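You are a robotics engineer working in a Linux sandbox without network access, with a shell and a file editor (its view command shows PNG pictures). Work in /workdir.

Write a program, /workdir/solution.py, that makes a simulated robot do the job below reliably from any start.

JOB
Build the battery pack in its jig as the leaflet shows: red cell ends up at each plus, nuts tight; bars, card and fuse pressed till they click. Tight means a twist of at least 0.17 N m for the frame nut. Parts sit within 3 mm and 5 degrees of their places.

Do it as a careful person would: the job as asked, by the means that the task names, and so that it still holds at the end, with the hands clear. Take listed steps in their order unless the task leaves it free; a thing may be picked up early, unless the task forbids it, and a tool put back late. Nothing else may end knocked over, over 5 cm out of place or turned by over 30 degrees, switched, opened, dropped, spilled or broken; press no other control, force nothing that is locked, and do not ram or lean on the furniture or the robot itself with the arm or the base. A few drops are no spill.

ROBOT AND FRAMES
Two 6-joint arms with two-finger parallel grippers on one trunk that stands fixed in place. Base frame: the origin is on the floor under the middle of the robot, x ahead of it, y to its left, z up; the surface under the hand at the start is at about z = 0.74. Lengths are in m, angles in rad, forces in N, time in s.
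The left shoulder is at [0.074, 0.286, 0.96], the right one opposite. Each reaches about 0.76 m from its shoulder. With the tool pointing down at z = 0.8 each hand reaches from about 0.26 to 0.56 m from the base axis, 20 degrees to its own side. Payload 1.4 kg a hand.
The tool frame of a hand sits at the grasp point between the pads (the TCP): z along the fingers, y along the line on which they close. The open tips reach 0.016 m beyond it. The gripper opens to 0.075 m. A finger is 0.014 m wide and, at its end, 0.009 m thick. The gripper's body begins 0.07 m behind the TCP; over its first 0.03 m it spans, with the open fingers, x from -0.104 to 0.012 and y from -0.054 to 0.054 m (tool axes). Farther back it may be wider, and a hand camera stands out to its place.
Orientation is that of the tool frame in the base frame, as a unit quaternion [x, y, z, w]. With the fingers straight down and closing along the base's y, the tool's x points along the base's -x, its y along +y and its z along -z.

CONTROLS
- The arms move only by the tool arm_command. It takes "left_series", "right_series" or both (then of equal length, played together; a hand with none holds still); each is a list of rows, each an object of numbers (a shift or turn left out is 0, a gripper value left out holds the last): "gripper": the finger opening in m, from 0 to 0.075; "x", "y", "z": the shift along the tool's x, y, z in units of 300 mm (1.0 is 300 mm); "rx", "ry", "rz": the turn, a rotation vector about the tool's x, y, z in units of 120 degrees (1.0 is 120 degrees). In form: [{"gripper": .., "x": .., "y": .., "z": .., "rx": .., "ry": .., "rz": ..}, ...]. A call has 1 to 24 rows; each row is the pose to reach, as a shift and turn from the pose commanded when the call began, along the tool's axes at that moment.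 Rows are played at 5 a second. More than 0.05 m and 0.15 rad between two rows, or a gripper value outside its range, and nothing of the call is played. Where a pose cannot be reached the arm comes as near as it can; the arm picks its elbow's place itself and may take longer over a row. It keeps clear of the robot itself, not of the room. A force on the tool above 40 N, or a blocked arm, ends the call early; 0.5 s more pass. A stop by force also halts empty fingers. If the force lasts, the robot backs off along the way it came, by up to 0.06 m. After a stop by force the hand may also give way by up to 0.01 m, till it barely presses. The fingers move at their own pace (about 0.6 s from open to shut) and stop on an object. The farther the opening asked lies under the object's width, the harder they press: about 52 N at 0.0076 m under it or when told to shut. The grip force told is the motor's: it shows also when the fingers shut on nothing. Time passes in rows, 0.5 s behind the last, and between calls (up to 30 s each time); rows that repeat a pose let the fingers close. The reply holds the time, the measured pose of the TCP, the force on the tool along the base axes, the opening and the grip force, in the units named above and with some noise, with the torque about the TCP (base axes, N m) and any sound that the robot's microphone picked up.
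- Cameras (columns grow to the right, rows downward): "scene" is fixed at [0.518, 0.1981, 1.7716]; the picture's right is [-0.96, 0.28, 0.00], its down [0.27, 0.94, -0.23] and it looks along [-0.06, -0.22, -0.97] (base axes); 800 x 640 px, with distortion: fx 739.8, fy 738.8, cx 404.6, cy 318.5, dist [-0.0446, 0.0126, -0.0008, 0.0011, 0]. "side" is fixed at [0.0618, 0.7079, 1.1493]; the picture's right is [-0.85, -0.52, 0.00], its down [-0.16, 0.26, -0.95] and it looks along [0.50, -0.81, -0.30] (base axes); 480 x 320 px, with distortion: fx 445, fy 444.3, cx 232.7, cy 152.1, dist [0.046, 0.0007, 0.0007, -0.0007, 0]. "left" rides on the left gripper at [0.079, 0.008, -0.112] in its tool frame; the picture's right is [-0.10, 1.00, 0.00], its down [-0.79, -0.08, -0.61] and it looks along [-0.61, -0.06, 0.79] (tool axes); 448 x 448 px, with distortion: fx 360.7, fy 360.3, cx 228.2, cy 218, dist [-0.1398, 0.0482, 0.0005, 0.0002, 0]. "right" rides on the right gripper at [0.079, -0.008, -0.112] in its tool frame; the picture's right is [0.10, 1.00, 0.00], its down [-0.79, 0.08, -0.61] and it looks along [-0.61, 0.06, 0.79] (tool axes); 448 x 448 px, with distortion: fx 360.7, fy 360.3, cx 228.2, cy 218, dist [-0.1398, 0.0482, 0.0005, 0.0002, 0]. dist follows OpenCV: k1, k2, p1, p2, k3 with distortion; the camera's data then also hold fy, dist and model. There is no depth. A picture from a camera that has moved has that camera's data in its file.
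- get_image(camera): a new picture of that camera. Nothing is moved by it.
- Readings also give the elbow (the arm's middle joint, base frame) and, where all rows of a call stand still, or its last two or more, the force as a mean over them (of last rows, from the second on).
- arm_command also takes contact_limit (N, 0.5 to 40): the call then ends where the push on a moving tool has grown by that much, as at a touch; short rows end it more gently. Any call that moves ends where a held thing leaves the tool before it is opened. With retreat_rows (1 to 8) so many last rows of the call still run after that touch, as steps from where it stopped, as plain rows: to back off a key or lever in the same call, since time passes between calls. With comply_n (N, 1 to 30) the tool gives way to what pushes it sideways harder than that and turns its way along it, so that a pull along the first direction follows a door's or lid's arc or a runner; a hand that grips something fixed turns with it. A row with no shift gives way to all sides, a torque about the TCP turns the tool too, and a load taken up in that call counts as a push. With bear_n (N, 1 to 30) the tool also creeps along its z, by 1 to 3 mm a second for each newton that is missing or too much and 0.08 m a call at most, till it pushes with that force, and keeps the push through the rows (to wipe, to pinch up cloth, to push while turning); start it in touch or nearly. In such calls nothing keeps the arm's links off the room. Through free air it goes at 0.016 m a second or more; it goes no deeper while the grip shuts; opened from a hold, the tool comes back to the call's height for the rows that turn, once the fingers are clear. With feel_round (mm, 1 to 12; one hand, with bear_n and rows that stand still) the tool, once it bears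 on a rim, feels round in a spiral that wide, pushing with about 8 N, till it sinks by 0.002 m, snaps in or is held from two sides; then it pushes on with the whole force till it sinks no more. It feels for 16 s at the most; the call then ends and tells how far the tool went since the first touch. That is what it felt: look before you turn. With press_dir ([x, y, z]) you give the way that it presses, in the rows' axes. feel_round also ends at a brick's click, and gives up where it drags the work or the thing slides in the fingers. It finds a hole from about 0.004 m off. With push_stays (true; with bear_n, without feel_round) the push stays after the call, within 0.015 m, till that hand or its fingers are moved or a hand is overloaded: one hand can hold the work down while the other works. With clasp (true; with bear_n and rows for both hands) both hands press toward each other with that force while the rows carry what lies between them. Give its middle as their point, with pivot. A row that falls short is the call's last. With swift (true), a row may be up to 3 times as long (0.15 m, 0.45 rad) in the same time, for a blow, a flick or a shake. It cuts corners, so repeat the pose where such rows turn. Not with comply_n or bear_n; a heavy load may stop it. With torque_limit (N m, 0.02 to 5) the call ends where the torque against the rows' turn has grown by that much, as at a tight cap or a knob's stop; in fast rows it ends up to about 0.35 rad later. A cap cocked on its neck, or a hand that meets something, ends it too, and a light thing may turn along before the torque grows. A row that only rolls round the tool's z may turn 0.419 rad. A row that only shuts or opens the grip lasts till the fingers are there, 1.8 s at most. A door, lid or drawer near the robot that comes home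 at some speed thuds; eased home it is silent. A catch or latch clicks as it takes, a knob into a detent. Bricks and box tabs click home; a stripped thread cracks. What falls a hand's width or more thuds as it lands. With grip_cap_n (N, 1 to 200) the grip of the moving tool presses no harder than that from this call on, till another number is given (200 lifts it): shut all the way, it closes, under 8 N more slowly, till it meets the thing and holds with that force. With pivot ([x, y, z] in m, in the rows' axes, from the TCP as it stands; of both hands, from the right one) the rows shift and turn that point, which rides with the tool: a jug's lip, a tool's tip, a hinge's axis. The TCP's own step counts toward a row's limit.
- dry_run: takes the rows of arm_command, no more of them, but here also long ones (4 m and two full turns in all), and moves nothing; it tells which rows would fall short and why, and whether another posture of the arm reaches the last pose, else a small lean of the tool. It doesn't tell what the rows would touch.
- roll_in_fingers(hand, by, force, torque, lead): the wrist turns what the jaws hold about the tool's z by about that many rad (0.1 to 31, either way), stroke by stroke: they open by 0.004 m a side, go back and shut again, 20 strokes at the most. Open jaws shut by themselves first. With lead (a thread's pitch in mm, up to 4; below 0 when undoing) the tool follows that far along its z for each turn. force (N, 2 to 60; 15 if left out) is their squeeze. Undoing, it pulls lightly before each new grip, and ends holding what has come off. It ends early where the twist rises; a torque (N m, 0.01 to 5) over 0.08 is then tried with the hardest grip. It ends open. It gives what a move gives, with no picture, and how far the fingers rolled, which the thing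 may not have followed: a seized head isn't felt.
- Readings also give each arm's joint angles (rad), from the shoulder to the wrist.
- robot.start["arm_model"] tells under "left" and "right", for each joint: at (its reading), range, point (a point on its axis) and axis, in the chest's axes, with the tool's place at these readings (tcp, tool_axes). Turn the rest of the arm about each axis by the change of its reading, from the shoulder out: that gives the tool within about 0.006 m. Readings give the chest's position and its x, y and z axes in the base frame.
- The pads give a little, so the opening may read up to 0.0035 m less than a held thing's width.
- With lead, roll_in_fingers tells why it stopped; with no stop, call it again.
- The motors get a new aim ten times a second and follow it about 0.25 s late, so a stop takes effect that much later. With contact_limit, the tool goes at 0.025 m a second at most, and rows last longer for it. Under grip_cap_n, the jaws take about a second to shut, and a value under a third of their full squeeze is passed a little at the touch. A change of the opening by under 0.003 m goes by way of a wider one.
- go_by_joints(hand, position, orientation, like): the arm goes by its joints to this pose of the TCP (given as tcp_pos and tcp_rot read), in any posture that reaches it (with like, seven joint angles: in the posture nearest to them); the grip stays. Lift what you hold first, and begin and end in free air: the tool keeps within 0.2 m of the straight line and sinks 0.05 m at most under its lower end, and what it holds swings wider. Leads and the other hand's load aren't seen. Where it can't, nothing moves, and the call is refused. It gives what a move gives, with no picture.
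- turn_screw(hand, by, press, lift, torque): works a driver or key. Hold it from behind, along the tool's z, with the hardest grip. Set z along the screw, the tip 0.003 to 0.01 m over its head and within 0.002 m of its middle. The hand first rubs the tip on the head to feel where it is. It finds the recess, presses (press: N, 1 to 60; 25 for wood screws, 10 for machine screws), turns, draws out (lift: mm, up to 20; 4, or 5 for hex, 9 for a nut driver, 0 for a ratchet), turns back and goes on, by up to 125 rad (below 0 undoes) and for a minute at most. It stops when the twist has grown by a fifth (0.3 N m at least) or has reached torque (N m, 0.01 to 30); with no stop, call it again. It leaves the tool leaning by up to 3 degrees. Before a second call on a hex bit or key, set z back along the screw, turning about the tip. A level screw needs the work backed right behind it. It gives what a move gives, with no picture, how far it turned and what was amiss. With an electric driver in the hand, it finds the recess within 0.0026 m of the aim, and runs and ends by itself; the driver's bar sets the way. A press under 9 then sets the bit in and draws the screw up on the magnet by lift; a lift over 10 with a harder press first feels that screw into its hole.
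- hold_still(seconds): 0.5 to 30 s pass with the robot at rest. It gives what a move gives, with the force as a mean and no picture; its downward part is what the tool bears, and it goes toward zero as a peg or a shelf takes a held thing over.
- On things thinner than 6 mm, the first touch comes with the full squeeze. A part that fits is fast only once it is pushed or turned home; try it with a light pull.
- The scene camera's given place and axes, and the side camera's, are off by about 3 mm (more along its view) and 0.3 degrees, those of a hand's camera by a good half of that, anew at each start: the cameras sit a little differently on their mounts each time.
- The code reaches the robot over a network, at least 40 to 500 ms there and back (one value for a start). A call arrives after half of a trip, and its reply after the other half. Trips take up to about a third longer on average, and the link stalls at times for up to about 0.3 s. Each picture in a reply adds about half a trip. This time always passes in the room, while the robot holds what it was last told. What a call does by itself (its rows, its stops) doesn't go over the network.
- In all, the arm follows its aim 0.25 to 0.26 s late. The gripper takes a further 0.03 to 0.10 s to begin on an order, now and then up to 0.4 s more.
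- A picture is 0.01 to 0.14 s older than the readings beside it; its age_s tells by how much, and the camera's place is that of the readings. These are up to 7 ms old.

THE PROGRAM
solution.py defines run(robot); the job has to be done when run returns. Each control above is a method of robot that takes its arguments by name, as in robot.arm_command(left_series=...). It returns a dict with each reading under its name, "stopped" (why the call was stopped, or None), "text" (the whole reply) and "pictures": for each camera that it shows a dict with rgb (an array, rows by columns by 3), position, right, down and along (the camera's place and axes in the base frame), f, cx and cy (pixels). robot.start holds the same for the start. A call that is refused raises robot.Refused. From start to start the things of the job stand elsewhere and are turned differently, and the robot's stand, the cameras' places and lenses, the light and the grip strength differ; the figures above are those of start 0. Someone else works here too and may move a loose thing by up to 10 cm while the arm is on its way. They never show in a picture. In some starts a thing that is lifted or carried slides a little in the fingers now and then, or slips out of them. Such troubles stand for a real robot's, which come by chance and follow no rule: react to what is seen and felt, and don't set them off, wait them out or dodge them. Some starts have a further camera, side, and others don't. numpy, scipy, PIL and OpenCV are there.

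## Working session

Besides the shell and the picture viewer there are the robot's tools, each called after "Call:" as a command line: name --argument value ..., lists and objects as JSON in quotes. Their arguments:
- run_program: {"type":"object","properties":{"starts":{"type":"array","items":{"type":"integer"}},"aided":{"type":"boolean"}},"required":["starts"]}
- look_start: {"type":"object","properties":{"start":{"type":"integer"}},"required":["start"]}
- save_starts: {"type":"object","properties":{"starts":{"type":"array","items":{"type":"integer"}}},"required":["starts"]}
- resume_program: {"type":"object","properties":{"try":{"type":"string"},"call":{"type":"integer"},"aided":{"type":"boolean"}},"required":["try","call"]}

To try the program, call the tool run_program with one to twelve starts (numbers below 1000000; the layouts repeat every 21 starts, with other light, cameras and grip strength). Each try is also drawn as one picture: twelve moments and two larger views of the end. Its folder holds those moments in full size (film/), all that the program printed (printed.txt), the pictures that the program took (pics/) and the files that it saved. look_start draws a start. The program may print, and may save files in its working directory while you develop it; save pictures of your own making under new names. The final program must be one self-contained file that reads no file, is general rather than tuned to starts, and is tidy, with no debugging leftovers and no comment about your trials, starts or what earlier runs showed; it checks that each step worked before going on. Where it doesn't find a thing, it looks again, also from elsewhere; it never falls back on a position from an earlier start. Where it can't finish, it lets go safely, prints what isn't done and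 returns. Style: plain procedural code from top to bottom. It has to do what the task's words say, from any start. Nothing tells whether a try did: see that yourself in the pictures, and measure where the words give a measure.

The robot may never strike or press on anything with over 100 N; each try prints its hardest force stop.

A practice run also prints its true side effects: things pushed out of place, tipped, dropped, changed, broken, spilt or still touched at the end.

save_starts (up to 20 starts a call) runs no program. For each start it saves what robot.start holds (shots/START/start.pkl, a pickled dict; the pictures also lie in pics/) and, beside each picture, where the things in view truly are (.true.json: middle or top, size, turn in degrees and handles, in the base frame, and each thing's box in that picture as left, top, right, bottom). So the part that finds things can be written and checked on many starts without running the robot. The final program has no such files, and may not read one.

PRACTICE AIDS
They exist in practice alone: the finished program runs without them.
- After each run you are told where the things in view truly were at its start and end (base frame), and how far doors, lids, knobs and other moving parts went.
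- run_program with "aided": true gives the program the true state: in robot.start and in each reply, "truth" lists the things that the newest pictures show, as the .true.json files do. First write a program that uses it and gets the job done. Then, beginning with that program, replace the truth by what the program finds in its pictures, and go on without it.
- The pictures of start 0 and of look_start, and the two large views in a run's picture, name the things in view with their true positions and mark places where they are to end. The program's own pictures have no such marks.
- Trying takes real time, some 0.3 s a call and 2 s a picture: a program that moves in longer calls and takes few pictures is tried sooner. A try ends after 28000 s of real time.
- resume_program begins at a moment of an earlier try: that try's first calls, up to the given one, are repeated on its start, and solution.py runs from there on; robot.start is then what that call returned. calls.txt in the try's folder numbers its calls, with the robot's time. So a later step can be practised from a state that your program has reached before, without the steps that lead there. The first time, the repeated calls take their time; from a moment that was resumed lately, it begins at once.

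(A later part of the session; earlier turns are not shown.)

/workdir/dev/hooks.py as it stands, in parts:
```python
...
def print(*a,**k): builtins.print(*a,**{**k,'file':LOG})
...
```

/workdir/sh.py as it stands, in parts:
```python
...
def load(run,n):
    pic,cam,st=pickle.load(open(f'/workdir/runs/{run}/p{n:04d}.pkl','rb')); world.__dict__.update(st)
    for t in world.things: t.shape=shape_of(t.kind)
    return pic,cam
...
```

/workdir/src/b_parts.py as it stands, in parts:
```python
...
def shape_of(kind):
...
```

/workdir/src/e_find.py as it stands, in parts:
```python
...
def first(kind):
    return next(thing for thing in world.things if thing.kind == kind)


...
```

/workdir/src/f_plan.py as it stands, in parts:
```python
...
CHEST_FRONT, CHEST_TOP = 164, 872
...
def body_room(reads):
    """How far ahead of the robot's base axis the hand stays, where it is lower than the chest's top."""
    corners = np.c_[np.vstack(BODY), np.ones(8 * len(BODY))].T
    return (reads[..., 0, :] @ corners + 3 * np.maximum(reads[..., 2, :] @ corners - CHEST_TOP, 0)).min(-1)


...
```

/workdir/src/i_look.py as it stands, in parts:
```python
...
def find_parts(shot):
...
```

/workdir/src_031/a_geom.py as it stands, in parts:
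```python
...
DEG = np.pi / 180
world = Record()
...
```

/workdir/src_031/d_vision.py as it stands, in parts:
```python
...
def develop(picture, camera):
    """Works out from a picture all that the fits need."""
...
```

```bash
cd /workdir; cat src/j_skills.py
```

```text
# ---------------------------------------------------------------- handling a part

JOLTED = np.array([1, 1, 1.5, 0.03, 0.03, 0.02])
# Where to aim, try by try, across and along the holder.
AIMS = np.array([(0, 0), (0, 0), (-1.3, 0), (1.3, 0), (0, 1.2), (0, -1.2)])
# A slanting hand slides ahead as it touches, so a thin part that is held by its edges is aimed short of its slot.
SHORT_AIMS = np.array([(-1.2, 0), (-2.4, 0), (-0.2, 0), (-1.6, 0.8), (-1.6, -0.8), (-3.6, 0), (0.8, 0), (-2.6, -0.8),
                       (-2.6, 0.8), (-4.8, 0)])
# The path on which the holder is slid over the jig's rim.
ZIGZAG = np.c_[6 * np.sin(np.arange(1, 25) * np.pi / 4), np.minimum(7, 10 * np.sin(np.arange(1, 25) * np.pi / 24)), np.zeros(24)]
NUT_GAP = 40
# The squeeze (N) and the twist (N m) with which a nut is run down, and with which it is tightened.
RUNNING, TIGHTENING = (15, 0.11), (36, 0.26)
ROCKING = np.outer([0] * 8 + [3, 6, 6, 3, 0, -3, -6, -6, -3, 0, 0], (1, 0, 0))


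def look_at(arm, thing, doubt):
    loosen(thing, doubt)
    return look(arm)


def approach(arm, thing, tool, gap):
    """Brings a hand over a pose on a part, and makes sure that the part is still there."""
    before = where(thing)
    travel(arm, raised(before @ tool, HOVER), gap)
    shot = look_at(arm, thing, NUDGED * (1 if thing.parent is world.table else 0.2))
    if thing.not_at and thing.parent is world.table:
        # A part that went astray may lie in another way than it seemed to from afar.
        search(shot, thing, RESTS[thing.kind], 1.05)
    if thing.found and thing.seen is False:
        lose(thing)
    shift = offset(before, where(thing))
    if not thing.found or length(shift[:3]) > 10 or length(shift[3:]) > 0.25:
        raise Trouble(f"the {thing.kind} is not where it was")
    servo(arm, raised(where(thing) @ tool, 20), 2.5, 0.03)
    look(arm)


def lift(arm, height=HOVER):
    check_move(arm, go(arm, raised(where(arm), height), 15))


def pull_out(arm, holder):
    """Draws a part gently out of the pack, and lets go of it if the pack would come along."""
    thing, goal = arm.held, raised(arm.read, 7)
    for _ in range(5):
        if not play(arm, between(arm.read, goal, 0.7), contact_limit=3)["stopped"] or goal[2, 3] - arm.read[2, 3] < 2.5:
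            return
    leave_on(arm, holder)
    set_fingers(arm, thing.width + 2 * SLACK)
    for seat in world.seats:
        seat.presses = 0
    raise Trouble(f"the {thing.kind} is stuck in the pack")


def pick(leg):
    arm, thing, wider = leg.arm, leg.thing, np.array([8, 4, 0])
    costs = crowding(np.array([where(thing) @ leg.grip] * 3), leg.width + wider, room_around(thing))
    gap = leg.width + 2 * SLACK + wider[np.minimum(costs, 9).argmin()]
    approach(arm, thing, leg.grip, gap)
    servo(arm, where(thing) @ leg.grip, 0.8)
    miss = offset(where(thing) @ leg.grip, where(arm)) * (1, 0, 1, 0, 1, 0)
    set_fingers(arm, 0)
    if abs(arm.gap + 1.5 - leg.width) > 3.5 or arm.gap < 1:
        set_fingers(arm, gap)
        lose(thing)
        raise Trouble(f"the fingers missed the {thing.kind}")
    base = thing.parent
    aside, roll = (0.15, 0.01 + leg.roll / 2) if leg.width > 7 else (1, 0.06)
    lean = 0.012 if base is world.table and not thing.not_at else 0.025
    settle(thing, arm, np.linalg.inv(moved(leg.grip, miss)), [0.5, aside, 0.5, roll, lean, 0.01], PADS)
    arm.held, thing.width, thing.not_at = thing, leg.width, []
    if base.kind == "holder":
        pull_out(arm, base)
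    lift(arm)


def hand_over(arm, spot, height, aim=(0, 0)):
    """The pose of a hand that holds its part so high over a spot."""
    return pose((*where(spot.base)[:2, :2] @ aim, height)) @ where(spot.base) @ spot.held @ np.linalg.inv(arm.held.local)


def line_up(arm, spot, aim, rim):
    """Brings the held part to just over the rim of its spot, going by the hand's camera."""
    thing = arm.held
    if spot.base.kind == "holder":
        loosen(spot.base, IN_PLAY)
    look(arm)
    if not np.isfinite(strain(arm, hand_over(arm, spot, spot.short), 0.4)) or not thing.seen:
        raise Trouble(f"the {thing.kind} has shifted too far in the fingers")
    servo(arm, hand_over(arm, spot, rim + 5, aim), 1.5)
    look(arm)
    servo(arm, hand_over(arm, spot, rim + 2.5, aim), 0.6, 0.008, 5)


def standing_out(thing, spot):
    """How high the part's highest-riding end stands above its place."""
    corners = np.vstack(thing.shape.corners) * (not is_round(thing.kind))
    return (apply(where(thing), corners) - apply(pose_of(spot), corners))[:, 2].max()


def is_in(thing, spot, height):
    return standing_out(thing, spot) < height and length(where(thing)[:2, 3] - pose_of(spot)[:2, 3]) < 4.5


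def feel_way(arm, spot):
    """Slides the held part about on the rim of its spot, with a light push, till it drops in."""
    if arm.held.kind != "holder":
        bear_down(arm, 8, feel_round=4)
        return
    lengthwise = np.sign(offset(where(arm.held), pose_of(spot))[1])
    for sign in lengthwise, -lengthwise, lengthwise, -lengthwise:
        if standing_out(arm.held, spot) > 3.2:
            back = offset(where(arm.held), pose_of(spot))[:3] * (1, 1, 0)
            shifts = sign * ZIGZAG + np.minimum(np.linspace(0, 4, 24), 1)[:, None] * back
            bear_down(arm, 4, shifts @ pose_of(spot)[:3, :3].T)


def sink_in(arm, spot):
    """Lowers the held part into a spot, and aims anew where it stays on the rim. A cell, or a thin part
    that is held by its edges, would tip in the fingers if it felt for its way."""
    thing, clicks, rim = arm.held, world.clicks, spot.depth + bool(spot.short)
    is_cell, by_edges = thing.kind.endswith("cell"), thing.kind in LEANS and thing.width > THIN
    # A cell's foot can be seen only while it is above its neighbours, and a long part may have tipped.
    high = thing.kind.endswith(("cell", "holder", "frame")) and np.isfinite(strain(arm, hand_over(arm, spot, 70)))
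    entry = 70 if high else spot.depth + 20
    travel(arm, hand_over(arm, spot, entry))
    for aim in SHORT_AIMS if by_edges else AIMS:
        line_up(arm, spot, aim, rim)
        lower(arm, standing_out(thing, spot) + (2 if thing.kind == "holder" else 0.5) - spot.short)
        if standing_out(thing, spot) > spot.rest and not is_cell and not by_edges:
            feel_way(arm, spot)
        look(arm)
        if is_in(thing, spot, spot.rest) or world.clicks > clicks:
            return
        rim = np.clip(standing_out(thing, spot) - 1, rim, spot.depth + 4)
        lift(arm, (entry if is_cell else rim + 10) - standing_out(thing, spot))
    raise Trouble(f"the {thing.kind} does not go into its place")


def leave_on(arm, base):
    thing, arm.held = arm.held, None
    settle(thing, base, np.linalg.inv(where(base)) @ where(thing), JOLTED)


def note_seated(thing, spot, height=0):
    settle(thing, spot.base, raised(spot.local, height), JOLTED * (1, 1, 1 + height / 2, 1, 2, 1))


def let_go(arm, spot, clicked=False):
    thing = arm.held
    ease_off(arm)
    leave_on(arm, spot.base)
    if spot.base is world.table:
        settle(thing, spot.base, spot.local, NUDGED)
    elif clicked or thing.kind in LEANS:
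        note_seated(thing, spot, 0 if clicked or spot.base.kind in FIXED else 2)
    set_fingers(arm, thing.width + 2 * SLACK)
    unsettle(arm)
    lift(arm, 25)
    look(arm)


def put_down(arm, spot):
    if spot.depth:
        sink_in(arm, spot)
    else:
        travel(arm, hand_over(arm, spot, 20))
        look(arm)
        servo(arm, hand_over(arm, spot, 11), 2.5)
        lower(arm, 13)
    let_go(arm, spot)


def stroke(arm, nut, angles, squeeze, twist):
    """Grips a nut, turns it clockwise through these angles and lets go. Tells what stopped the turn."""
    axis, start = pose(where(nut)[:3, 3]), where(arm)
    path = [axis @ pose((0, 0, -0.3 * angle), (0, 0, -angle)) @ np.linalg.inv(axis) @ start for angle in angles]
    reply = play(arm, [arm.read] + [reading_for(arm, tool) for tool in path], 0, grip_cap_n=squeeze, torque_limit=twist)
    play(arm, [arm.read], NUT_GAP, grip_cap_n=200)
    unsettle(arm)
    return reply["stopped"] or ""


def swing(arm, nut, spot, yaws, end):
    """Turns an open hand round a nut to one of these yaws, and looks at it."""
    tools = round_nut(nut, yaws)
    now = (tools[:, :3, 0] @ where(arm)[:3, 0]).argmax()
    steps = np.linspace(now, end, abs(end - now) // 2 + 2).round().astype(int)
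    check_move(arm, play(arm, [reading_for(arm, tools[k]) for k in steps[1:]], swift=True))
    loosen(spot.base, 3 * IN_PLAY)
    height = np.clip(nut.local[2, 3] - spot.local[2, 3], 0, spot.rest)
    settle(nut, spot.base, raised(spot.local, height), [0.3, 0.3, 0.8, 0.005, 0.005, 0])
    look(arm)


def tighten(nut, spot):
    """Runs down a nut that sits on its post with a light grip, and then tightens it slowly with a firm one."""
    arm, yaws = plan_strokes(nut)
    entry = strain(arm, raised(round_nut(nut, yaws), HOVER)).argmin()
    approach(arm, nut, np.linalg.inv(where(nut)) @ round_nut(nut, yaws)[entry], NUT_GAP)
    servo(arm, round_nut(nut, yaws)[entry], 1.5)
    for end in len(yaws) - 1, len(yaws) // 2, 0:
        swing(arm, nut, spot, yaws, end)
    down = tight = False
    for _ in range(450 // len(yaws)):
        if tight or nut.misses:
            break
        servo(arm, round_nut(nut, yaws)[0], 1.2, 0.02, 2)
        stop = stroke(arm, nut, 0.02 * np.arange(1, 24), *TIGHTENING) if down else stroke(arm, nut, yaws[0] - yaws[1:], *RUNNING)
        swing(arm, nut, spot, yaws, 0)
        tight = down and ("torque" in stop or "twist" in stop) and is_in(nut, spot, 3)
        down = bool(stop) or not down and is_in(nut, spot, 0)
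    swing(arm, nut, spot, yaws, entry)
    lift(arm)
    return tight


def thumb(thing, spot):
    """Presses on a part with the shut fingers, and rocks it across the holder."""
    arm, tool = plan_press(thing)
    approach(arm, thing, tool, 0)
    servo(arm, raised(where(thing) @ tool, 3), 0.7)
    clicks = world.clicks
    lower(arm, 8)
    if world.clicks == clicks:
        bear_down(arm, 25, ROCKING @ where(thing)[:3, :3].T)
    if world.clicks > clicks:
        note_seated(thing, spot)
    lift(arm, 25)
    look_at(arm, thing, JOLTED * (world.clicks <= clicks))


def install(arm, seat, spot):
    """Puts the held part in its seat."""
    thing, clicks = arm.held, world.clicks
    sink_in(arm, spot)
    if seat.clicks and world.clicks == clicks and not spot.short:
        bear_down(arm, 20, feel_round=3)
    seat.part, seat.spot, seat.presses = thing, spot, 0
    let_go(arm, spot, world.clicks > clicks)


def has_clicked(seat):
    return seat.clicks and world.clicks > sum(other.clicks for other in world.seats if other.done)


def is_waiting(seat):
    """Tells if a part sits in its seat, and has only to be made fast. A nut is never taken off again."""
    thing = seat.part
    return bool(thing) and (has_clicked(seat) or thing.found and is_in(thing, seat.spot, seat.rest)
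                            and (seat.presses < 4 or thing.kind == "nut"))


def fasten(seat):
    """Screws or presses home the part that sits in a seat. If a click is still missing, a part
    that went in before it may have come loose, so those are pressed again too."""
    thing = seat.part
    seat.presses += 1

    def is_home():
        return has_clicked(seat) if seat.clicks else thing.seen is not False and is_in(thing, seat.spot, 2.5)

    if thing.kind != "nut" and not is_home():
        thumb(thing, seat.spot)
    for other in world.seats if seat.presses == 3 and is_in(thing, seat.spot, 1.5) else []:
        if other.done and other.clicks and not is_home():
            thumb(other.part, other.spot)
    if thing.kind == "nut" and not tighten(thing, seat.spot) or not is_home():
        raise Trouble(f"the {thing.kind} is not fast in its place")
    settle(thing, seat.spot.base, seat.spot.local, [1, 1, 0.3, 0.005, 0.005, 0.005])
    seat.done = thing.found = True


def drag(thing):
    """Slides a part that no grasp can take to where there is more room and reach."""
    way = plan_drag(thing)
    if way is None:
        lose(thing)
        raise Trouble(f"the {thing.kind} cannot be reached")
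    arm = way.arm
    approach(arm, thing, way.tool, 0)
    servo(arm, raised(where(thing) @ way.tool, 3 * way.pressed), 1.2)
    start = where(arm)
    if way.pressed:
        lower(arm, 8)
        bear_down(arm, 6, np.linspace(0, 1, 24)[:, None] * (reading_for(arm, pose(way.shift) @ where(arm)) - arm.read)[:3, 3])
    else:
        go(arm, pose(way.shift) @ start, 5, contact_limit=12)
        go(arm, pose(-5 * way.shift / length(way.shift)) @ where(arm))
    went = (where(arm) - start)[:3, 3] * (1, 1, 0)
    settle(thing, world.table, np.linalg.inv(where(world.table)) @ pose(went) @ where(thing), 2 * NUDGED)
    lift(arm, 25)
    shot = look(arm)
    if where(thing)[2, 2] < 0.85 or not thing.seen:
        thing.seen = None
        search_all(shot, [thing], None, [1.05])


def note_trouble(trouble):
    print(trouble)
    for arm in world.arms:
        arm.failures.append(where(arm))


def clear_hands():
    """After a trouble: sets down what a hand still holds, and takes the hands up."""
    for arm in world.arms:
        for _ in range(2):
            if arm.held and has_hold(arm):
                try:
                    lift(arm, 25)
                    put_down(arm, spare_spot(arm))
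                except world.faults as trouble:
                    note_trouble(trouble)
        if arm.held:
            thing = arm.held
            if has_hold(arm):
                go(arm, raised(where(arm), table_level() - where(arm)[2, 3]), 3, contact_limit=5)
            leave_on(arm, world.table)
            lose(thing)
            set_fingers(arm, thing.width + 2 * SLACK)
        if where(arm)[2, 3] < table_level() + 130:
            go(arm, raised(where(arm), HOVER), 15)


def advance(seat):
    """Takes the next step toward filling a seat."""
    if is_waiting(seat):
        fasten(seat)
        return
    survey()
    things = [thing for thing in known() if thing.kind == seat.kind and is_loose(thing)]
    if is_waiting(seat):
        return
    if not things:
        raise Trouble(f"no {seat.kind} is to be seen")
    leg = choose_leg(things, seat) or plan_fetch(things[0])
    if leg is None:
        drag(things[0])
        return
    pick(leg)
    if leg.spot is None:
        look(leg.arm)
        put_down(leg.arm, spare_spot(leg.arm))
    elif leg.spot.base.kind == seat.base:
        install(leg.arm, seat, leg.spot)
    else:
        put_down(leg.arm, leg.spot)


def attempt(step, *arguments):
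    """Runs a step, and frees the hands if it goes wrong."""
    try:
        step(*arguments)
    except world.faults as trouble:
        note_trouble(trouble)
        clear_hands()


def fill_seats():
    """Fills the seats in their order, as far as that works."""
    while not all(seat.done for seat in world.seats):
        seat = next(seat for seat in world.seats if not seat.done)
        if seat.tries == 18:
            return
        seat.tries += 1
        attempt(advance, seat)


def run(robot):
    try:
        set_up(robot)
        attempt(get_bearings)
        fill_seats()
        for arm in 2 * world.arms:
            attempt(park, arm)
    except world.faults as trouble:
        print(trouble)
    left = [seat.kind for seat in world.seats if not seat.done]
    print("Not done: " + ", ".join(left) if left else "The battery pack is built.")
```

```bash
cd /workdir; cat lib.py; grep -l "v/w{" *.py; ls shots | tr '\n' ' '; cat dev/hooks.py dev/run1.py
```

```text
import pickle,time,sys,os,glob
def source(parts):
    return ''.join(open(f'/workdir/src/{p}.py').read() for p in parts)
PARTS=['a_geom','col']+sorted(os.path.basename(p)[:-3] for p in glob.glob('/workdir/src/[b-y]_*.py'))
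for p in PARTS: exec(compile(open(f'/workdir/src/{p}.py').read(),p+'.py','exec'))
from PIL import Image
np.set_printoptions(linewidth=200,suppress=True,precision=2)
def save(a,p): Image.fromarray(a).save(p)
def grid(ims,n):
    h=max(i.shape[0] for i in ims); w=max(i.shape[1] for i in ims)
    out=np.zeros((h*((len(ims)+n-1)//n),w*n,3),np.uint8)
    for k,i in enumerate(ims): out[(k//n)*h:(k//n)*h+i.shape[0],(k%n)*w:(k%n)*w+i.shape[1]]=i
    return out
def getviews(run):
    L,s=pickle.load(open(f'/workdir/runs/{run}/log.pkl','rb')); V=[]
    for l in L:
        if 'pic' in l[2]:
            c=dict(l[2]['pic']); c['name']=l[1]['camera']; c['state']=l[2]['state']; V.append(c)
    return V,s
def logged(c):
    for a in world.arms:
        note_pose(a,camera_pose(c)@np.linalg.inv(a.mount) if a.name==c['name'] else read_pose(c['state'],a.name)); a.gap=1000*c['state'][a.name+'_finger_gap']
    return develop(c,world.scene if c['name']=='scene' else [a for a in world.arms if a.name==c['name']][0].camera)
def draw(shot,s=2,extra=()):
    im=cv2.resize(np.uint8(shot.rgb),None,fx=s,fy=s,interpolation=cv2.INTER_CUBIC)
    cs,_=cv2.findContours(cv2.resize(shot.mask,None,fx=s,fy=s),cv2.RETR_LIST,cv2.CHAIN_APPROX_NONE); cv2.drawContours(im,cs,-1,(0,255,255),1)
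    pl=placed(known())+list(extra)
    if pl:
        sg=in_sight(shot,where(shot.camera),pl,pl)
        for p in pixels_of(shot,sg.edges[:,:3]): cv2.circle(im,tuple(np.round(((p+.5)*s-.5)*16).astype(int)),9,(255,0,255),-1,cv2.LINE_AA,4)
    return im
def logrun(k): return getviews(f'008_start{k}' if k<12 else f'009_start{k}')
cs.py
d5.py
d6.py
d8.py
dd.py
p1.py
p2.py
p3.py
p4.py
p5.py
p6.py
p7.py
p8.py
p9.py
q.py
q4.py
rk.py
t2.py
w1.py
0 1 10 11 12 13 14 15 16 17 18 19 2 3 4 5 6 7 8 9 import pickle,os,time,traceback
from PIL import Image
np.set_printoptions(linewidth=200,suppress=True,precision=2)
D=Record(n=0,t=0,t0=time.time(),pics=0,cap=3300)
import builtins
LOG=open('log.txt','a',buffering=1)
def print(*a,**k): builtins.print(*a,**{**k,'file':LOG})
def say(*a): print(*a); builtins.print(*a)
def fmt(v): return '['+' '.join(f'{x:.1f}' for x in v)+']'
def six(v): return fmt(np.asarray(v)*[1,1,1,57.3,57.3,57.3])
class Spy:
    def __init__(s,r): s.r=r; s.start=r.start; s.Refused=r.Refused
    def __getattr__(s,name):
        f=getattr(s.r,name)
        def g(**k):
            if time.time()-D.t0>D.cap: raise SystemError('real-time cap')
            r=f(**k); D.n+=1
            if 'time' in r:
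                D.t=r['time']; h=k.get('hand') or ('left' if 'left_series' in k else 'right'); rows=k.get(h+'_series',[])
                std=('time','left','right','chest')
                extra=[l for l in r['text'].split('\n') if not l.startswith(std) or 'hand' in l[:12]]
                last=[rows[-1].get(c,0)*300 for c in 'xyz'] if rows else []
                a=[x for x in world.arms if x.name==h][0]
                print(f"  {D.n} t{D.t:.0f} {name[:4]} {h[0]} n{len(rows)} d{fmt(a.read[:3,:3]@last) if rows else ''} got{fmt(read_pose(r,h)[:3,3]-a.read[:3,3])} F{fmt(r[h+'_wrist_force'])}{' Mz%.2f G%.0f'%(r[h+'_moment'][2],r[h+'_grasp_force']) if 'torque_limit' in k or 'grip_cap_n' in k else ''} gap{r[h+'_finger_gap']*1000:.1f}",{a:b for a,b in k.items() if 'series' not in a} or '',r['stopped'] or '',*extra)
            elif name=='dry_run': print(' ',D.n,'dry',r['text'][:100])
            return r
        return g
def draw(shot,s=2):
    im=cv2.resize(np.uint8(shot.rgb),None,fx=s,fy=s,interpolation=cv2.INTER_CUBIC)
    pl=placed(known())
    if pl:
        sg=in_sight(shot,where(shot.camera),pl,pl)
        for p in pixels_of(shot,sg.edges[:,:3]): cv2.circle(im,tuple(np.round(((p+.5)*s-.5)*16).astype(int)),9,(255,0,255),-1,cv2.LINE_AA,4)
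    return im
def state():
    return {k:v for k,v in world.__dict__.items() if k not in('robot','last','faults')}
def slim():
    for t in world.things: t.__dict__.pop('grips',None); t.__dict__.pop('result',None)
def checkpoint(extra=None):
    slim(); pickle.dump((state(),D.n,extra),open(f'ck{D.n:04d}.pkl','wb')); print('CHECKPOINT',D.n,f'real {time.time()-D.t0:.0f}s')
_develop=develop
def develop(picture,camera):
    shapes=[t.__dict__.pop('shape') for t in world.things]; slim()
    pickle.dump((picture,camera,state()),open(f'p{D.n:04d}.pkl','wb'))
    for t,s in zip(world.things,shapes): t.shape=s
    return _develop(picture,camera)
_look=look
def look(arm):
    before=where(arm); loc=[t.local for t in world.things]
    shot=_look(arm); out=[]
    for t,l in zip(world.things,loc):
        if t.found and t.seen is not None:
            d=offset(l,t.local); big=length(d[:3])>.4 or t is arm.held
            if big or not t.seen: out.append(f"{t.kind}{'' if t.seen else '!!'} {t.result.support:.2f}/{t.result.colour:.2f}"+(six(d) if big else '') if t.result else t.kind+'!!none')
    print(f'  {D.n} look {arm.name[0]} hand',six(offset(before,where(arm))),' '.join(out))
    return shot
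_pick=pick
def pick(leg):
    pit=lambda M:round(np.arctan2(-M[2,0],-M[2,2])/DEG)
    if leg.spot: print(f"PICK w{leg.width:.0f} to {leg.spot.base.kind} lean {offset(leg.spot.local,leg.spot.held)[4]:.2f} {leg.thing.kind} {leg.arm.name} at{fmt(where(leg.thing)[:3,3])} cost {leg.cost:.1f} legs {len(leg.legs)} pitch {pit(where(leg.thing)@leg.grip)}/{pit(pose_of(leg.spot)@leg.grip)} pad{fmt(apply(leg.grip,(0,0,PAD)))}")
    return _pick(leg)
def restore(robot,path):
    st,D.n,extra=pickle.load(open(path,'rb')); world.__dict__.update(st); world.robot=robot
    for t in world.things: t.shape=shape_of(t.kind)
    for s,n in zip(world.seats,leaflet_steps()): s.__dict__.update({k:v for k,v in n.__dict__.items() if k not in ('part','done')})
    return extra
def rel(thing,spot):
    d=offset(pose_of(spot),where(thing)); R=where(spot.base)[:3,:3].T
    return fmt(R@(where(thing)[:3,3]-pose_of(spot)[:3,3]))+fmt(R@pose_of(spot)[:3,:3]@d[3:]*57.3)
_in=is_in
def is_in(thing,spot,h):
    v=_in(thing,spot,h)
    if getattr(D,'lastin',None)==(D.n,v): return v
    D.lastin=(D.n,v); print(f'      in? {v} {thing.kind} out {standing_out(thing,spot):.1f}',rel(thing,spot)); return v
def traced(name):
    f=globals()[name]
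    def g(arm,*a,**o):
        t=arm.held if getattr(D,'held',None) is arm.held else None
        b=t and rel(t,D.spot); f(arm,*a,**o)
        if t: print('      '+name,t.kind,b.split(']')[0]+'] ->',rel(t,D.spot))
    globals()[name]=g
traced('lower'); traced('bear_down')
_lu=line_up
def line_up(arm,spot,aim,rim): D.spot=spot; D.held=arm.held; print('    AIM',fmt(aim),round(rim,1)); return _lu(arm,spot,aim,rim)
_pd0=put_down
def put_down(arm,spot): D.spot=spot; D.held=arm.held; print('PUT',arm.held.kind,fmt(pose_of(spot)[:3,3])); return _pd0(arm,spot)
_pp=plan_press
def plan_press(thing):
    w=_pp(thing); M=where(thing)@w[1]; print('THUMB',thing.kind,w[0].name,'z',M[:3,2],'x',M[:3,0]); return w
_sd=slide_doubt
def slide_doubt(shot,thing):
    d=_sd(shot,thing)
    if d[0]>.5: print('      SLID',thing.kind,d[0])
    return d
_ch=clear_hands
def clear_hands(): print('CLEAR HANDS'); _ch()
_pd=plan_drag
def plan_drag(thing):
    w=_pd(thing)
    if w: M=where(thing)@w.tool; print('DRAG',w.pressed,thing.kind,w.arm.name,fmt(where(thing)[:3,3]),'shift',fmt(w.shift),'z',M[:3,2],'x',M[:3,0])
    return w
_lose=lose
def lose(thing): print('LOSE',thing.kind,fmt(where(thing)[:3,3])); _lose(thing)
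_search=search
def search(shot,thing,turns,least):
    _search(shot,thing,turns,least)
    if D.n>8: print('   search',thing.kind,least,thing.seen,[(round(r[0],2),fmt((where(r[1])@r[2])[:3,3]),round(r[2][2,2],1)) for r in world.last[:2]])
_nt=note_trouble
def note_trouble(trouble):
    if not isinstance(trouble,Trouble): print('EXCEPTION',''.join(traceback.format_exception(trouble)[-4:]))
    print('TROUBLE',end=' '); _nt(trouble)
_att=attempt
def attempt(step,*a):
    _att(step,*a)
    if step is advance and a[0].done:
        D.out.append(f"{a[0].kind[:4]} {D.t-D.last:.0f}"); D.last=D.t; print('SEAT',D.out[-1],f'real {time.time()-D.t0:.0f}')
D.out=[]; D.last=0
_pf=plan_fetch
def plan_fetch(thing):
    w=_pf(thing)
    if w: print('FETCH',thing.kind,w.roll)
    return w
_sink=sink_in
def sink_in(arm,spot):
    i=[s.done for s in world.seats].index(False)
    if i in D.drops:
        D.drops.remove(i); j=route(arm,hand_over(arm,spot,60)); n=np.random.default_rng(D.n).integers(3,len(j)*7//10); sweep(arm,j[:n+9])
        t=arm.held; print('DROP',t.kind,fmt(where(t)[:3,3])); set_fingers(arm,t.width+8); set_fingers(arm,0); check_hold(arm)
    _sink(arm,spot)
_run=run
def run(robot):
    robot=Spy(robot); D.cap=CAP; D.drops=list(DROPS.get(int(os.getcwd().split('start')[-1]),[]))
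    try: _run(robot); look_from_above()
    except SystemError: D.out.append('CAP')
    except Exception: traceback.print_exc(file=__import__('sys').stdout)
    say(', '.join(D.out),'| NOT DONE:',[s.kind for s in world.seats if not s.done],f'real {time.time()-D.t0:.0f}')
```

```bash
cd /workdir; cat src/e_find.py
```

```text
# ---------------------------------------------------------------- following the parts

def verdict(result):
    """True if a fit shows its part, False if the part is clearly not there, None if it cannot tell."""
    if result is None or result.share < 0.15:
        return None
    if result.support > 0.4 and result.colour > 0.25 and result.quality > 0.8:
        return True
    return False if result.share > 0.4 and (result.quality < 0.6 or result.support < 0.35) else None


def picture_floor(shot, thing):
    """What one picture cannot tell about a part, however many edges agree: its distance most of all,
    and its tilt where it is flat and seen face on."""
    ray = apply(np.linalg.inv(where(thing)), where(shot.camera)[:3, 3]) - thing.shape.middle
    pixel, along = length(ray) / shot.focus[0], ray / length(ray)
    root = np.zeros((6, 10))
    root[:, :6] = np.diag(pixel * np.repeat([0.2, 0.3 / thing.shape.radius], 3))
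    root[:3, 6] = ray * 0.3 * pixel / thing.shape.radius
    root[3:, 7:] = (np.eye(3) - np.outer(along, along)) * 1.5 * pixel / np.ptp(np.vstack(thing.shape.corners) @ along)
    root = adjoint(pose(thing.shape.middle)) @ root
    return root @ root.T


def fit_part(shot, thing):
    slope, floor = relative_slope(thing, shot.camera), picture_floor(shot, thing)
    result = fit(shot, placed([thing]), placed(known(thing)), slope @ world.spread @ slope.T + floor)
    if result is not None:
        result.slope, result.floor = slope, floor
    return result


def track(shot, thing):
    """Fits one part and, if it is seen, takes the fit in."""
    result = thing.result = fit_part(shot, thing)
    if verdict(result):
        correct(result.slope, result.motion, result.floor, result.weight)
    return verdict(result)


def calibrate_camera(shot, arm):
    """Finds where a hand's camera sits from the outline of the fingers."""
    edges = np.array([np.r_[start + part * (end - start), (end - start) * 1.5 / length(end - start)]
                      for side in BOTH for line in [(FINGER_OUTLINE + (0, arm.gap / 2, 0)) * (1, side, 1)]
                      for start, end in zip(line, line[1:]) for part in evenly(0, 1, 1.5 / length(end - start))])
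    slope, floor = relative_slope(arm, arm.camera), np.diag([0.2, 0.2, 0.4, 0.002, 0.002, 0.002]) ** 2
    view, prior = np.linalg.inv(arm.camera.local), slope @ world.spread @ slope.T + floor
    motion = rough_search(shot, view, Record(edges=edges, probes=np.zeros((0, 3)), colours=np.zeros(0)), prior)
    motion, weight, support = fine_search(shot, view, edges, prior, motion)
    if support > 0.5:
        correct(slope, motion, floor, weight)
        shot.mask = robot_mask(shot)


def align(shot):
    """Finds roughly where the camera is, if that is in doubt, from all that stands on the table."""
    things = [thing for thing in known() if thing.parent.kind != "arm"]
    if not things:
        return
    slope, floor = relative_slope(things[0], shot.camera), np.diag(np.repeat([1.5, 0.006], 3) ** 2)
    prior = slope @ world.spread @ slope.T
    result = fit(shot, placed(things), [], prior + floor) if np.trace(prior[:3, :3]) > 4 ** 2 else None
    if result is not None and result.support > 0.35:
        correct(slope, result.motion, floor, result.weight)


# ---------------------------------------------------------------- the table from above

CELL = 2
MAP_X, MAP_Y = np.arange(100, 950, CELL), np.arange(-650, 650, CELL)


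def map_index(points):
    """The row and column of the table's maps at these points."""
    return (points[..., :2] - np.float32((MAP_X[0], MAP_Y[0]))) / CELL


def table_level():
    return world.table.local[2, 3]


def plan_view(shot, height):
    """For each cell of the maps, the pixel that shows it if it lies so high above the table."""
    points = lattice(MAP_X, MAP_Y, [table_level() + height]).reshape(len(MAP_X), len(MAP_Y), 3)
    local = apply(np.linalg.inv(where(shot.camera)), points)
    return np.where((length(local[..., :2]) < 1.1 * local[..., 2])[..., None], project(shot, local), -9)


def silhouettes(shot, things, margin):
    mask = np.zeros_like(shot.mask)
    view = np.linalg.inv(where(shot.camera))
    for shape, place in placed(things):
        for corners in shape.corners:
            local = apply(view @ place, corners)
            if (length(local[:, :2]) < 1.2 * local[:, 2]).any():
                fill(mask, project(shot, local))
    return cv2.dilate(mask, np.ones((2 * margin + 1,) * 2, np.uint8))


def survey_table(shot):
    """Maps the table top, and the heights of what stands on it and is not a part of the job."""
    pixels = plan_view(shot, 0)
    in_view = sample(shot.mask, pixels, 1) == 0
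    bare = in_view & (length(blur(sample(shot.tint, pixels), 1) - tint_of(TABLE_RGB)) < 0.075)
    square = np.ones((3, 3), np.uint8)
    bare = cv2.morphologyEx(np.uint8(bare), cv2.MORPH_OPEN, square)
    if world.top is None:
        _, labels, sizes, _ = cv2.connectedComponentsWithStats(bare)
        world.top = np.zeros_like(bare)
        for label in np.flatnonzero(sizes[1:, 4] > 0.1 * sizes[1:, 4].max()) + 1:
            world.top[labels == label] = 1
        fill(world.top, np.argwhere(world.top)[:, ::-1])
    behind = np.cumsum(cv2.erode(world.top, square, iterations=10), 0) > 0
    strange = behind & in_view & (bare == 0) & (sample(silhouettes(shot, known(), 3), pixels) == 0)
    _, labels, sizes, _ = cv2.connectedComponentsWithStats(cv2.morphologyEx(np.uint8(strange), cv2.MORPH_OPEN, square))
    large = np.uint8((labels > 0) & (sizes[labels, 4] * CELL ** 2 > 15000))
    large = cv2.morphologyEx(large, cv2.MORPH_OPEN, square, iterations=10)
    shadow = cv2.morphologyEx(np.maximum.accumulate(large, 0), cv2.MORPH_CLOSE, np.ones((1, 31), np.uint8))
    ramp = LEAFLET_SLOPE * CELL * np.cumsum(shadow, 0)
    heights = np.maximum(ramp, np.where((labels > 0) & (shadow == 0), STRANGER_HEIGHT, 0))
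    world.strangers = np.float32(np.where(in_view, heights, np.maximum(ramp, world.strangers)))
    world.leaflets = cv2.morphologyEx(large, cv2.MORPH_OPEN, square, iterations=15) | (ramp > 80)


LEAFLET_SLOPE = 1.9
STRANGER_HEIGHT = 70


def height_map(things):
    """How high these parts reach above the table, cell by cell."""
    heights = np.zeros((len(MAP_X), len(MAP_Y)), np.float32)
    blocks = [apply(place, corners) for shape, place in placed(things) for corners in shape.corners]
    for block in sorted(blocks, key=lambda corners: corners[:, 2].max()):
        fill(heights, map_index(block)[:, ::-1], float(block[:, 2].max() - table_level()))
    return heights


def map_cells(points):
    cells = np.int32(map_index(points) + 0.5)
    return np.clip(cells[..., 0], 0, len(MAP_X) - 1), np.clip(cells[..., 1], 0, len(MAP_Y) - 1)


# ---------------------------------------------------------------- finding a part anew

ON_END, ON_BACK, ON_FACE, ON_HEAD = (0, 0, 0), (0, 90, 0), (0, -90, 0), (180, 0, 0)
FIXED = ("jig", "cell rack", "card rack")
# The ways in which each kind may lie, the usual one first.
RESTS = {kind: [ON_END] for kind in SOLIDS} | {"fuse": [ON_BACK], "card": [ON_BACK, ON_FACE]}
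RESTS |= {kind: [ON_END, ON_BACK] for kind in SOLIDS if kind.endswith("cell")}
RESTS |= {kind: [ON_END, ON_BACK, ON_HEAD, (0, 40, 0)] for kind in SOLIDS if kind.endswith("bar")}
RESTS["nut"] = [ON_END, ON_BACK, ON_HEAD, (0, 50, 0)]
RESTS["frame"] = [ON_END, ON_BACK, ON_FACE]


def is_ground(thing):
    """Tells if other parts may have come to lie on this one."""
    return thing.kind in FIXED or thing.parent.kind == "jig"


def resting(shape, turn):
    """The pose of a part that is turned so (in degrees), with its middle over the origin and lying on z = 0."""
    place = pose(turn=np.array(turn) * DEG)
    low = min(apply(place, corners)[:, 2].min() for corners in shape.corners)
    return pose((*-apply(place, shape.middle)[:2], -low)) @ place


def stencil(shape, rest):
    """A part from straight above: its level, its edges and colours at about that level, and a ring round it."""
    eye = np.array([0.0, 0.0, 1e5])
    edges = facing_edges(shape, rest, eye)
    edges = edges[~is_hidden(eye, edges[:, :3], [(shape, rest)]) & (length(edges[:, 3:5]) > 0.1)]
    level = np.median(edges[:, 2])
    probes = apply(rest, shape.probes[:, :3])
    upward = (shape.probes[:, 3:] @ rest[2, :3] > 0.4) & (np.abs(probes[:, 2] - level) < 9)
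    upward &= ~is_hidden(eye, probes, [(shape, rest)])
    hull = cv2.convexHull(np.float32(apply(rest, np.vstack(shape.corners))[:, :2]))
    around = lattice(*[np.arange(low - 7, high + 7, 2.0) for low, high in zip(hull.min(0)[0], hull.max(0)[0])])
    ring = around[[2.5 < -cv2.pointPolygonTest(hull, tuple(point), True) < 7 for point in around]]
    return level, edges[np.abs(edges[:, 2] - level) < 4], probes[upward, :2], shape.colours[upward], ring


def stencil_score(image, points, weights):
    """The weighted sum of the image at these points round each cell."""
    cells = np.int32(np.round(points / CELL))
    half = np.abs(cells).max(0)
    kernel = np.zeros(2 * half + 1, np.float32)
    np.add.at(kernel, tuple((cells + half).T), weights)
    return cv2.filter2D(image, -1, kernel, borderType=cv2.BORDER_CONSTANT)


def likely_places(shot, thing, rest, count):
    """The poses in which a part that rests so is most like what the picture shows."""
    level, edges, probes, colours, ring = stencil(thing.shape, rest)
    pixels = plan_view(shot, level)
    # A part that went astray may lie on top of any other.
    taken = silhouettes(shot, [other for other in known(thing) if other.kind == thing.kind
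                               or not thing.not_at and (not is_ground(other) or thing.kind in FIXED)], 0)
    free = sample(shot.mask | taken, pixels, 1) == 0
    allowed = free & (cv2.dilate(world.top, np.ones((9, 9), np.uint8)) > 0) & (world.leaflets == 0) & (MAP_X < 720)[:, None]
    if not allowed.any():
        return []
    window = tuple(slice(max(0, k.min() - 20), k.max() + 20) for k in np.nonzero(allowed))
    pixels, free, allowed = pixels[window], free[window], allowed[window]
    field = [blur(layer * free, 0.8) for layer in cv2.split(edge_field(sample(shot.rgb, pixels)))]
    maps = {colour: sample(colour_map(shot, colour), pixels) * free for colour in set(colours)}
    main = np.bincount(colours, minlength=1).argmax()
    span = np.pi / 2 if thing.kind in FIXED else np.pi
    yaws = [0] if is_round(thing.kind) and abs(rest[2, 2]) > 0.9 else evenly(-span, span, max(6 / thing.shape.radius, 6 * DEG))
    best, best_yaw = np.full(free.shape, -1, np.float32), np.zeros(free.shape)
    for yaw in yaws:
        turn = pose(turn=(0, 0, yaw))[:2, :2].T
        size, angle = length(edges[:, 3:5]), 2 * (np.arctan2(edges[:, 4], edges[:, 3]) + yaw)
        score = sum(stencil_score(layer, edges[:, :2] @ turn, wave * size / size.sum())
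                    for layer, wave in zip(field, (np.cos(angle), -np.sin(angle))))
        for colour, image in maps.items():
            points = probes[colours == colour]
            weights = np.full(len(points), (0.25 + 0.25 * (colour == main) * len(maps)) / len(points) / len(maps))
            if colour == main:
                points, weights = np.vstack([points, ring]), np.r_[weights, np.full(len(ring), -0.3 / len(ring))]
            score += stencil_score(image, points @ turn, weights)
        best_yaw[score > best] = yaw
        best = np.maximum(best, score)
    best[~allowed] = -1
    places = []
    for _ in range(count):
        row, column = np.unravel_index(best.argmax(), best.shape)
        at = (MAP_X[window[0]][row], MAP_Y[window[1]][column], table_level())
        places.append((pose(at, (0, 0, best_yaw[row, column])) @ rest, level))
        cv2.circle(best, (int(column), int(row)), 6, -1, -1)
    return places


def homes_of(thing):
    """The places in the racks where such a part may stand, each with a head start for how likely it is."""
    if thing.kind.endswith("cell"):
        return [("cell rack", pose((x, y, 4)), 0.1) for x, y in RACK_HOLES]
    if thing.kind == "card":
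        return [("card rack", pose((-25.5, 0, 2.8), (0, 0, yaw)) @ pose(turn=(0, 0.04, 0)), head_start)
                for yaw, head_start in ((0, 0.3), (np.pi, 0))]
    return [("card rack", pose((x, 0, 5.9)), 0.1) for x in (29.3, -25) if thing.kind == "fuse"]


def first(kind):
    return next(thing for thing in world.things if thing.kind == kind)


def on_ground(shape, place, ground, eye):
    """Lifts and tips a pose on the table till the part lies on whatever is under it, and looks the same to the eye."""
    middle = apply(place, shape.middle)
    points = apply(place, shape.edges[:, :3])
    points -= 2 * np.sign(points - middle) * (1, 1, 0)
    sunk = ground[map_cells(points)] + table_level() - points[:, 2]
    lift, *slope = linprog((1, 0, 0), -np.c_[np.ones(len(points)), (points - middle)[:, :2]], -sunk,
                           bounds=[(0, None), (-0.7, 0.7), (-0.7, 0.7)]).x
    ray = (eye - middle) / (eye - middle)[2]
    return pose(middle + lift * ray, (slope[1], -slope[0], 0)) @ pose(-middle) @ place if lift > 1.5 else None


def guesses(shot, thing, turns):
    """Where a part may be, as (parent, pose on it, doubt, head start)."""
    if thing.found and thing.not_at:
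        yield thing.parent, thing.local, [1, 1, 0.5, 0.01, 0.01, 0.03], 0.02
    for kind, local, head_start in homes_of(thing):
        rack = first(kind)
        if rack.found and all(length(offset(where(rack) @ local, where(other))[:3]) > 8 for other in known(thing, rack)):
            yield rack, local, [0.8, 0.8, 0.3, 0.02, 0.03, 0.02], head_start
    for seat in world.seats:
        if seat.part is thing:
            yield first(seat.base), raised(seat.local, 2), [1, 1, 2, 0.02, 0.02, 0.02], 0
    eye, onto_table = where(shot.camera)[:3, 3], np.linalg.inv(where(world.table))
    ground = height_map([other for other in known(thing) if thing.not_at or is_ground(other)])
    for turn in turns:
        for place, level in likely_places(shot, thing, resting(thing.shape, turn), 8 if thing.not_at else 6):
            remote = 0.15 * (first("jig").found and abs(place[1, 3] - where(first("jig"))[1, 3]) > 420)
            height, ray = float(ground[map_cells(apply(place, thing.shape.middle))]), eye - place[:3, 3] - (0, 0, level)
            local = onto_table @ pose(ray * height / ray[2]) @ place
            yield world.table, local, [2, 2, 0.05, 0.001, 0.001, 0.1], -0.1 * (height > 0) - remote
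            if thing.not_at:
                propped = on_ground(thing.shape, place, ground, eye)
                if propped is not None:
                    yield world.table, onto_table @ propped, [2, 2, 2, 0.06, 0.06, 0.1], -0.07 - remote
                if shot.camera is not world.scene:
                    yield world.table, raised(local, 4), [4, 4, 4, 0.12, 0.12, 0.1], -0.2 - remote


def is_possible(shot, thing):
    """A part cannot reach into another one. From afar, it is not taken to be where a near look
    missed it, and from near not where it was missed again and again."""
    points = apply(where(thing), (thing.shape.probes[:, :3] + thing.shape.middle) / 2)
    if sum(length(points.mean(0) - spot) < 12 for spot in thing.not_at) > (0 if shot.camera is world.scene else 2):
        return False
    return all(is_inside(solid, apply(np.linalg.inv(where(other)), points), 0).mean() < 0.15
               for other in known(thing, thing.parent) for solid in other.shape.solids)


def contrast(shot, thing):
    """How much a part's patch of the picture differs from what is round it."""
    inner, near, far = (silhouettes(shot, [thing], margin) > shot.mask for margin in (0, 2, 6))
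    if not inner.any() or not (far > near).any():
        return 0
    own, around = (np.median(shot.rgb[patch], 0) for patch in (inner, far > near))
    return length(own - around) / length(np.maximum(own, around))


def search(shot, thing, turns, least):
    """Looks for a part all over a picture, in each of these ways of resting. If in vain, it stays as it was."""
    before, spread, results = (thing.parent, thing.local), world.spread.copy(), []
    for parent, local, doubt, head_start in guesses(shot, thing, turns):
        settle(thing, parent, local, doubt)
        result = fit_part(shot, thing)
        if verdict(result) and result.share > 0.25:
            own = result.slope @ world.spread @ result.slope.T
            thing.local = moved(thing.local, own @ np.linalg.solve(own + result.floor, result.motion))
            if is_possible(shot, thing):
                # Bare wood has much the same tint as the fuse, and the bare table as the card.
                faint = 2 * max(0, 0.25 - contrast(shot, thing)) if thing.kind in ("fuse", "card") else 0
                results.append((result.quality + head_start - faint, parent, local, doubt, result))
    world.last = sorted(results, key=lambda entry: -entry[0])
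    quality, parent, local, doubt = max(results, key=lambda entry: entry[0], default=[0] * 4)[:4]
    if quality > least:
        settle(thing, parent, max(local @ symmetries(thing.kind), key=lambda equal: np.vdot(equal[:3, :3], before[1][:3, :3])), doubt)
        thing.found = thing.seen = bool(track(shot, thing))
    else:
        (thing.parent, thing.local), world.spread = before, spread
```

```bash
cd /workdir; cat w1.py; ls runs | tail -30; ls runs/029_start127 | head -12; grep -h "would meet" runs/031_start172/log.txt | head -8; df -h /workdir | tail -1
```

```text
from lib import *
pit=lambda M:round(np.arctan2(-M[2,0],-M[2,2])/DEG)
yaw=lambda M:round(np.arctan2(M[0,1],M[1,1])/-DEG)
for k in map(int,sys.argv[1:]):
    world.__dict__.update(pickle.load(open(f'v/w{k}.pkl','rb'))); world.seats=leaflet_steps()
    for a in world.arms: a.failures=[]
    done=[]
    J=where(first('jig')); print('layout',k,J[:3,3],'yaw',np.arctan2(J[1,0],J[0,0])/DEG,'cell rack',where(first('cell rack'))[:2,3],'card rack',where(first('card rack'))[:2,3], 'limits',world.arms[0].limits/DEG)
    for s in world.seats:
        t=[t for t in known(*done) if t.kind==s.kind][0]
        if s.kind in LEANS:
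            room=room_around(t); g=grips_of(t.kind); w=g.widths.max()
            for lean in (0,LEANS[s.kind][1],LEANS[s.kind][2]):
                sp=spot_on(first(s.base),s.local,s.depth,s.rest,lean); P=raised(where(sp.base)@sp.held,sp.short)
                tools=((P@symmetries(t.kind))[:,None]@g.tools).reshape(-1,4,4); ws=np.resize(g.widths,len(tools))
                tools=tools[ws==w]; tools=tools[tools[:,2,2]<0.1]
                cr=crowding(tools,np.full(len(tools),w),room)
                for a in world.arms:
                    j=joints_to_reach(a,tools); slack=np.minimum(j-a.limits[0],a.limits[1]-j); br=body_room(tool_at(a,j))-CHEST_FRONT
                    rows={}
                    for i in np.flatnonzero(np.isfinite(cr)):
                        key=(abs(yaw(tools[i]))>90,pit(tools[i])); v=(min(slack[i].min()/DEG,br[i]),f"p{key[1]} j{slack[i].min(0)/DEG:.0f}({slack[i].argmin()+1}) b{br[i]:.0f} c{cr[i]:.0f}")
                        rows[key]=max(rows.get(key,v),v)
                    for back in (False,True): print(' ',s.kind,lean,a.name,'back' if back else 'fwd ',' | '.join(rows[k][1] for k in sorted(rows) if k[0]==back and rows[k][0]>-25))
        done.append(t); settle(t,first(s.base),s.local,np.zeros(6))
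029_start134
029_start135
029_start137
029_start139
029_start140
029_start143
030_start147
030_start151
030_start155
030_start156
030_start160
030_start161
030_start176
030_start182
030_start197
030_start203
030_start218
030_start224
031_start168
031_start171
031_start172
031_start177
031_start181
031_start185
031_start239
031_start245
031_start260
031_start266
031_start281
031_start287
calls.txt
film
film.png
log.txt
p0003.pkl
p0005.pkl
p0007.pkl
p0009.pkl
p0012.pkl
p0014.pkl
p0016.pkl
p0017.pkl
  81 t179 arm_ r n24 d[0.0 -5.0 0.0] got[-0.5 0.4 0.0] F[-1.4 0.3 3.2] gap58.5 {'bear_n': 3, 'press_dir': [0.700798900160569, -0.06408853117496591, 0.7104741808859572]}  right hand out of reach, approached as far as the arm can: row 1 (row 1: the arm would meet the robot's body; short by 0.0 m and 0.0 rad)
  99 t202 arm_ r n24 d[0.0 -5.0 0.0] got[-0.7 0.7 -0.5] F[-1.3 -2.0 2.1] gap58.5 {'bear_n': 3, 'press_dir': [0.7142654509822715, -0.06393026747397251, 0.6969489123557032]}  right hand out of reach, approached as far as the arm can: row 1 (row 1: the arm would meet the robot's body; short by 0.001 m and 0.0 rad)
  119 t229 arm_ r n12 d[-0.1 0.2 -15.2] got[0.0 0.0 0.0] F[0.2 -0.7 0.4] gap58.5 {'contact_limit': 5}  right hand out of reach, approached as far as the arm can: row 3 (row 3: the arm would meet the robot's body; short by 0.004 m and 0.0 rad)
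  123 t233 arm_ r n2 d[-3.6 3.4 2.1] got[-0.7 0.8 0.1] F[1.4 0.1 -2.2] gap58.5   right hand out of reach, approached as far as the arm can: row 1 (row 1: the arm would meet the robot's body; short by 0.004 m and 0.035 rad)
  124 t234 arm_ r n2 d[-2.9 2.5 2.0] got[0.0 0.0 0.1] F[0.3 -0.7 -1.4] gap58.5   right hand out of reach, approached as far as the arm can: row 1 (row 1: the arm would meet the robot's body; short by 0.004 m and 0.035 rad)
  125 t234 arm_ r n2 d[-2.9 2.5 1.9] got[0.0 0.1 0.0] F[0.7 0.4 -1.5] gap58.5   right hand out of reach, approached as far as the arm can: row 1 (row 1: the arm would meet the robot's body; short by 0.004 m and 0.035 rad)
  126 t235 arm_ r n2 d[-2.9 2.4 1.9] got[0.0 0.0 0.1] F[0.4 0.6 -1.9] gap58.5   right hand out of reach, approached as far as the arm can: row 1 (row 1: the arm would meet the robot's body; short by 0.004 m and 0.035 rad)
  128 t237 arm_ r n2 d[-3.0 2.8 -1.0] got[0.3 0.2 -0.2] F[0.3 0.5 -1.6] gap58.5   right hand out of reach, approached as far as the arm can: row 1 (row 1: the arm would meet the robot's body; short by 0.005 m and 0.035 rad)
/dev/vda        252G   23G   59G  28% /
```

```bash
cd /workdir; cat > z1.py <<'E'
from lib import *
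for run in sys.argv[1:]:
    picture,camera,st=pickle.load(open(f'{run}/p0003.pkl','rb'))
    world.__dict__.update(st)
    for t in world.things: t.shape=shape_of(t.kind)
    t0=time.time()
    find_parts(develop(picture,camera))
    c=first('card'); 
    print(run[-13:],f'{time.time()-t0:.0f}s','missing',[t.kind for t in world.things if not t.found],'card',c.parent.kind,c.local[:3,3],f'{c.result.support:.2f} {c.result.colour:.2f} {c.result.quality:.2f}' if c.found else '', round(c.local[0,0],1),flush=True)
E
export OMP_NUM_THREADS=1; (python z1.py runs/029_start* > v/z1a.txt 2>&1 &); python z1.py runs/024_start* > v/z1b.txt 2>&1; sleep 25; cat v/z1a.txt v/z1b.txt
```

```text
Traceback (most recent call last):
  File "/workdir/z1.py", line 3, in <module>
    picture,camera,st=pickle.load(open(f'{run}/p0003.pkl','rb'))
                                  ~~~~^^^^^^^^^^^^^^^^^^^^^^^^^
FileNotFoundError: [Errno 2] No such file or directory: 'runs/024_start106/p0003.pkl'
```

```bash
cd /workdir; cat > z2.py <<'E'
from lib import *
import re
for run in sorted(glob.glob('runs/02[4-9]_*')+glob.glob('runs/03*')):
    if not os.path.exists(run+'/log.txt'): continue
    L=open(run+'/log.txt').read().split('\n'); ps=sorted(int(p[-8:-4]) for p in glob.glob(run+'/p????.pkl')); ctx=''; seen=set()
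    for l in L:
        if l.startswith(('PICK','THUMB','PUT','DRAG','CLEAR')): ctx=l[:70]
        m=re.match(r'\s+(\d+) t\d+ arm_ (\w) n(\d+) d(\[.*?\]) got(\[.*?\]).*would meet the robot.s body; short by ([\d.]+) m and ([\d.]+)',l)
        if m and ctx not in seen:
            seen.add(ctx); n=int(m[1]); near=min(ps,key=lambda p:abs(p-n+0.1))
            pic,cam,st=pickle.load(open(f'{run}/p{near:04d}.pkl','rb')); a=st['arms'][m[2]=='r']
            print(run[5:],n,near,m[2],'n',m[3],'d',m[4],'got',m[5],'short',m[6],'room %.0f'%(body_room(a.read)-CHEST_FRONT),a.read[:3,3].round(),'p%.0f'%(np.arctan2(-a.read[2,0],-a.read[2,2])/DEG),ctx)
E
python z2.py
```

```text
Traceback (most recent call last):
  File "/workdir/z2.py", line 10, in <module>
    seen.add(ctx); n=int(m[1]); near=min(ps,key=lambda p:abs(p-n+0.1))
                                     ~~~^^^^^^^^^^^^^^^^^^^^^^^^^^^^^^
ValueError: min() iterable argument is empty
```

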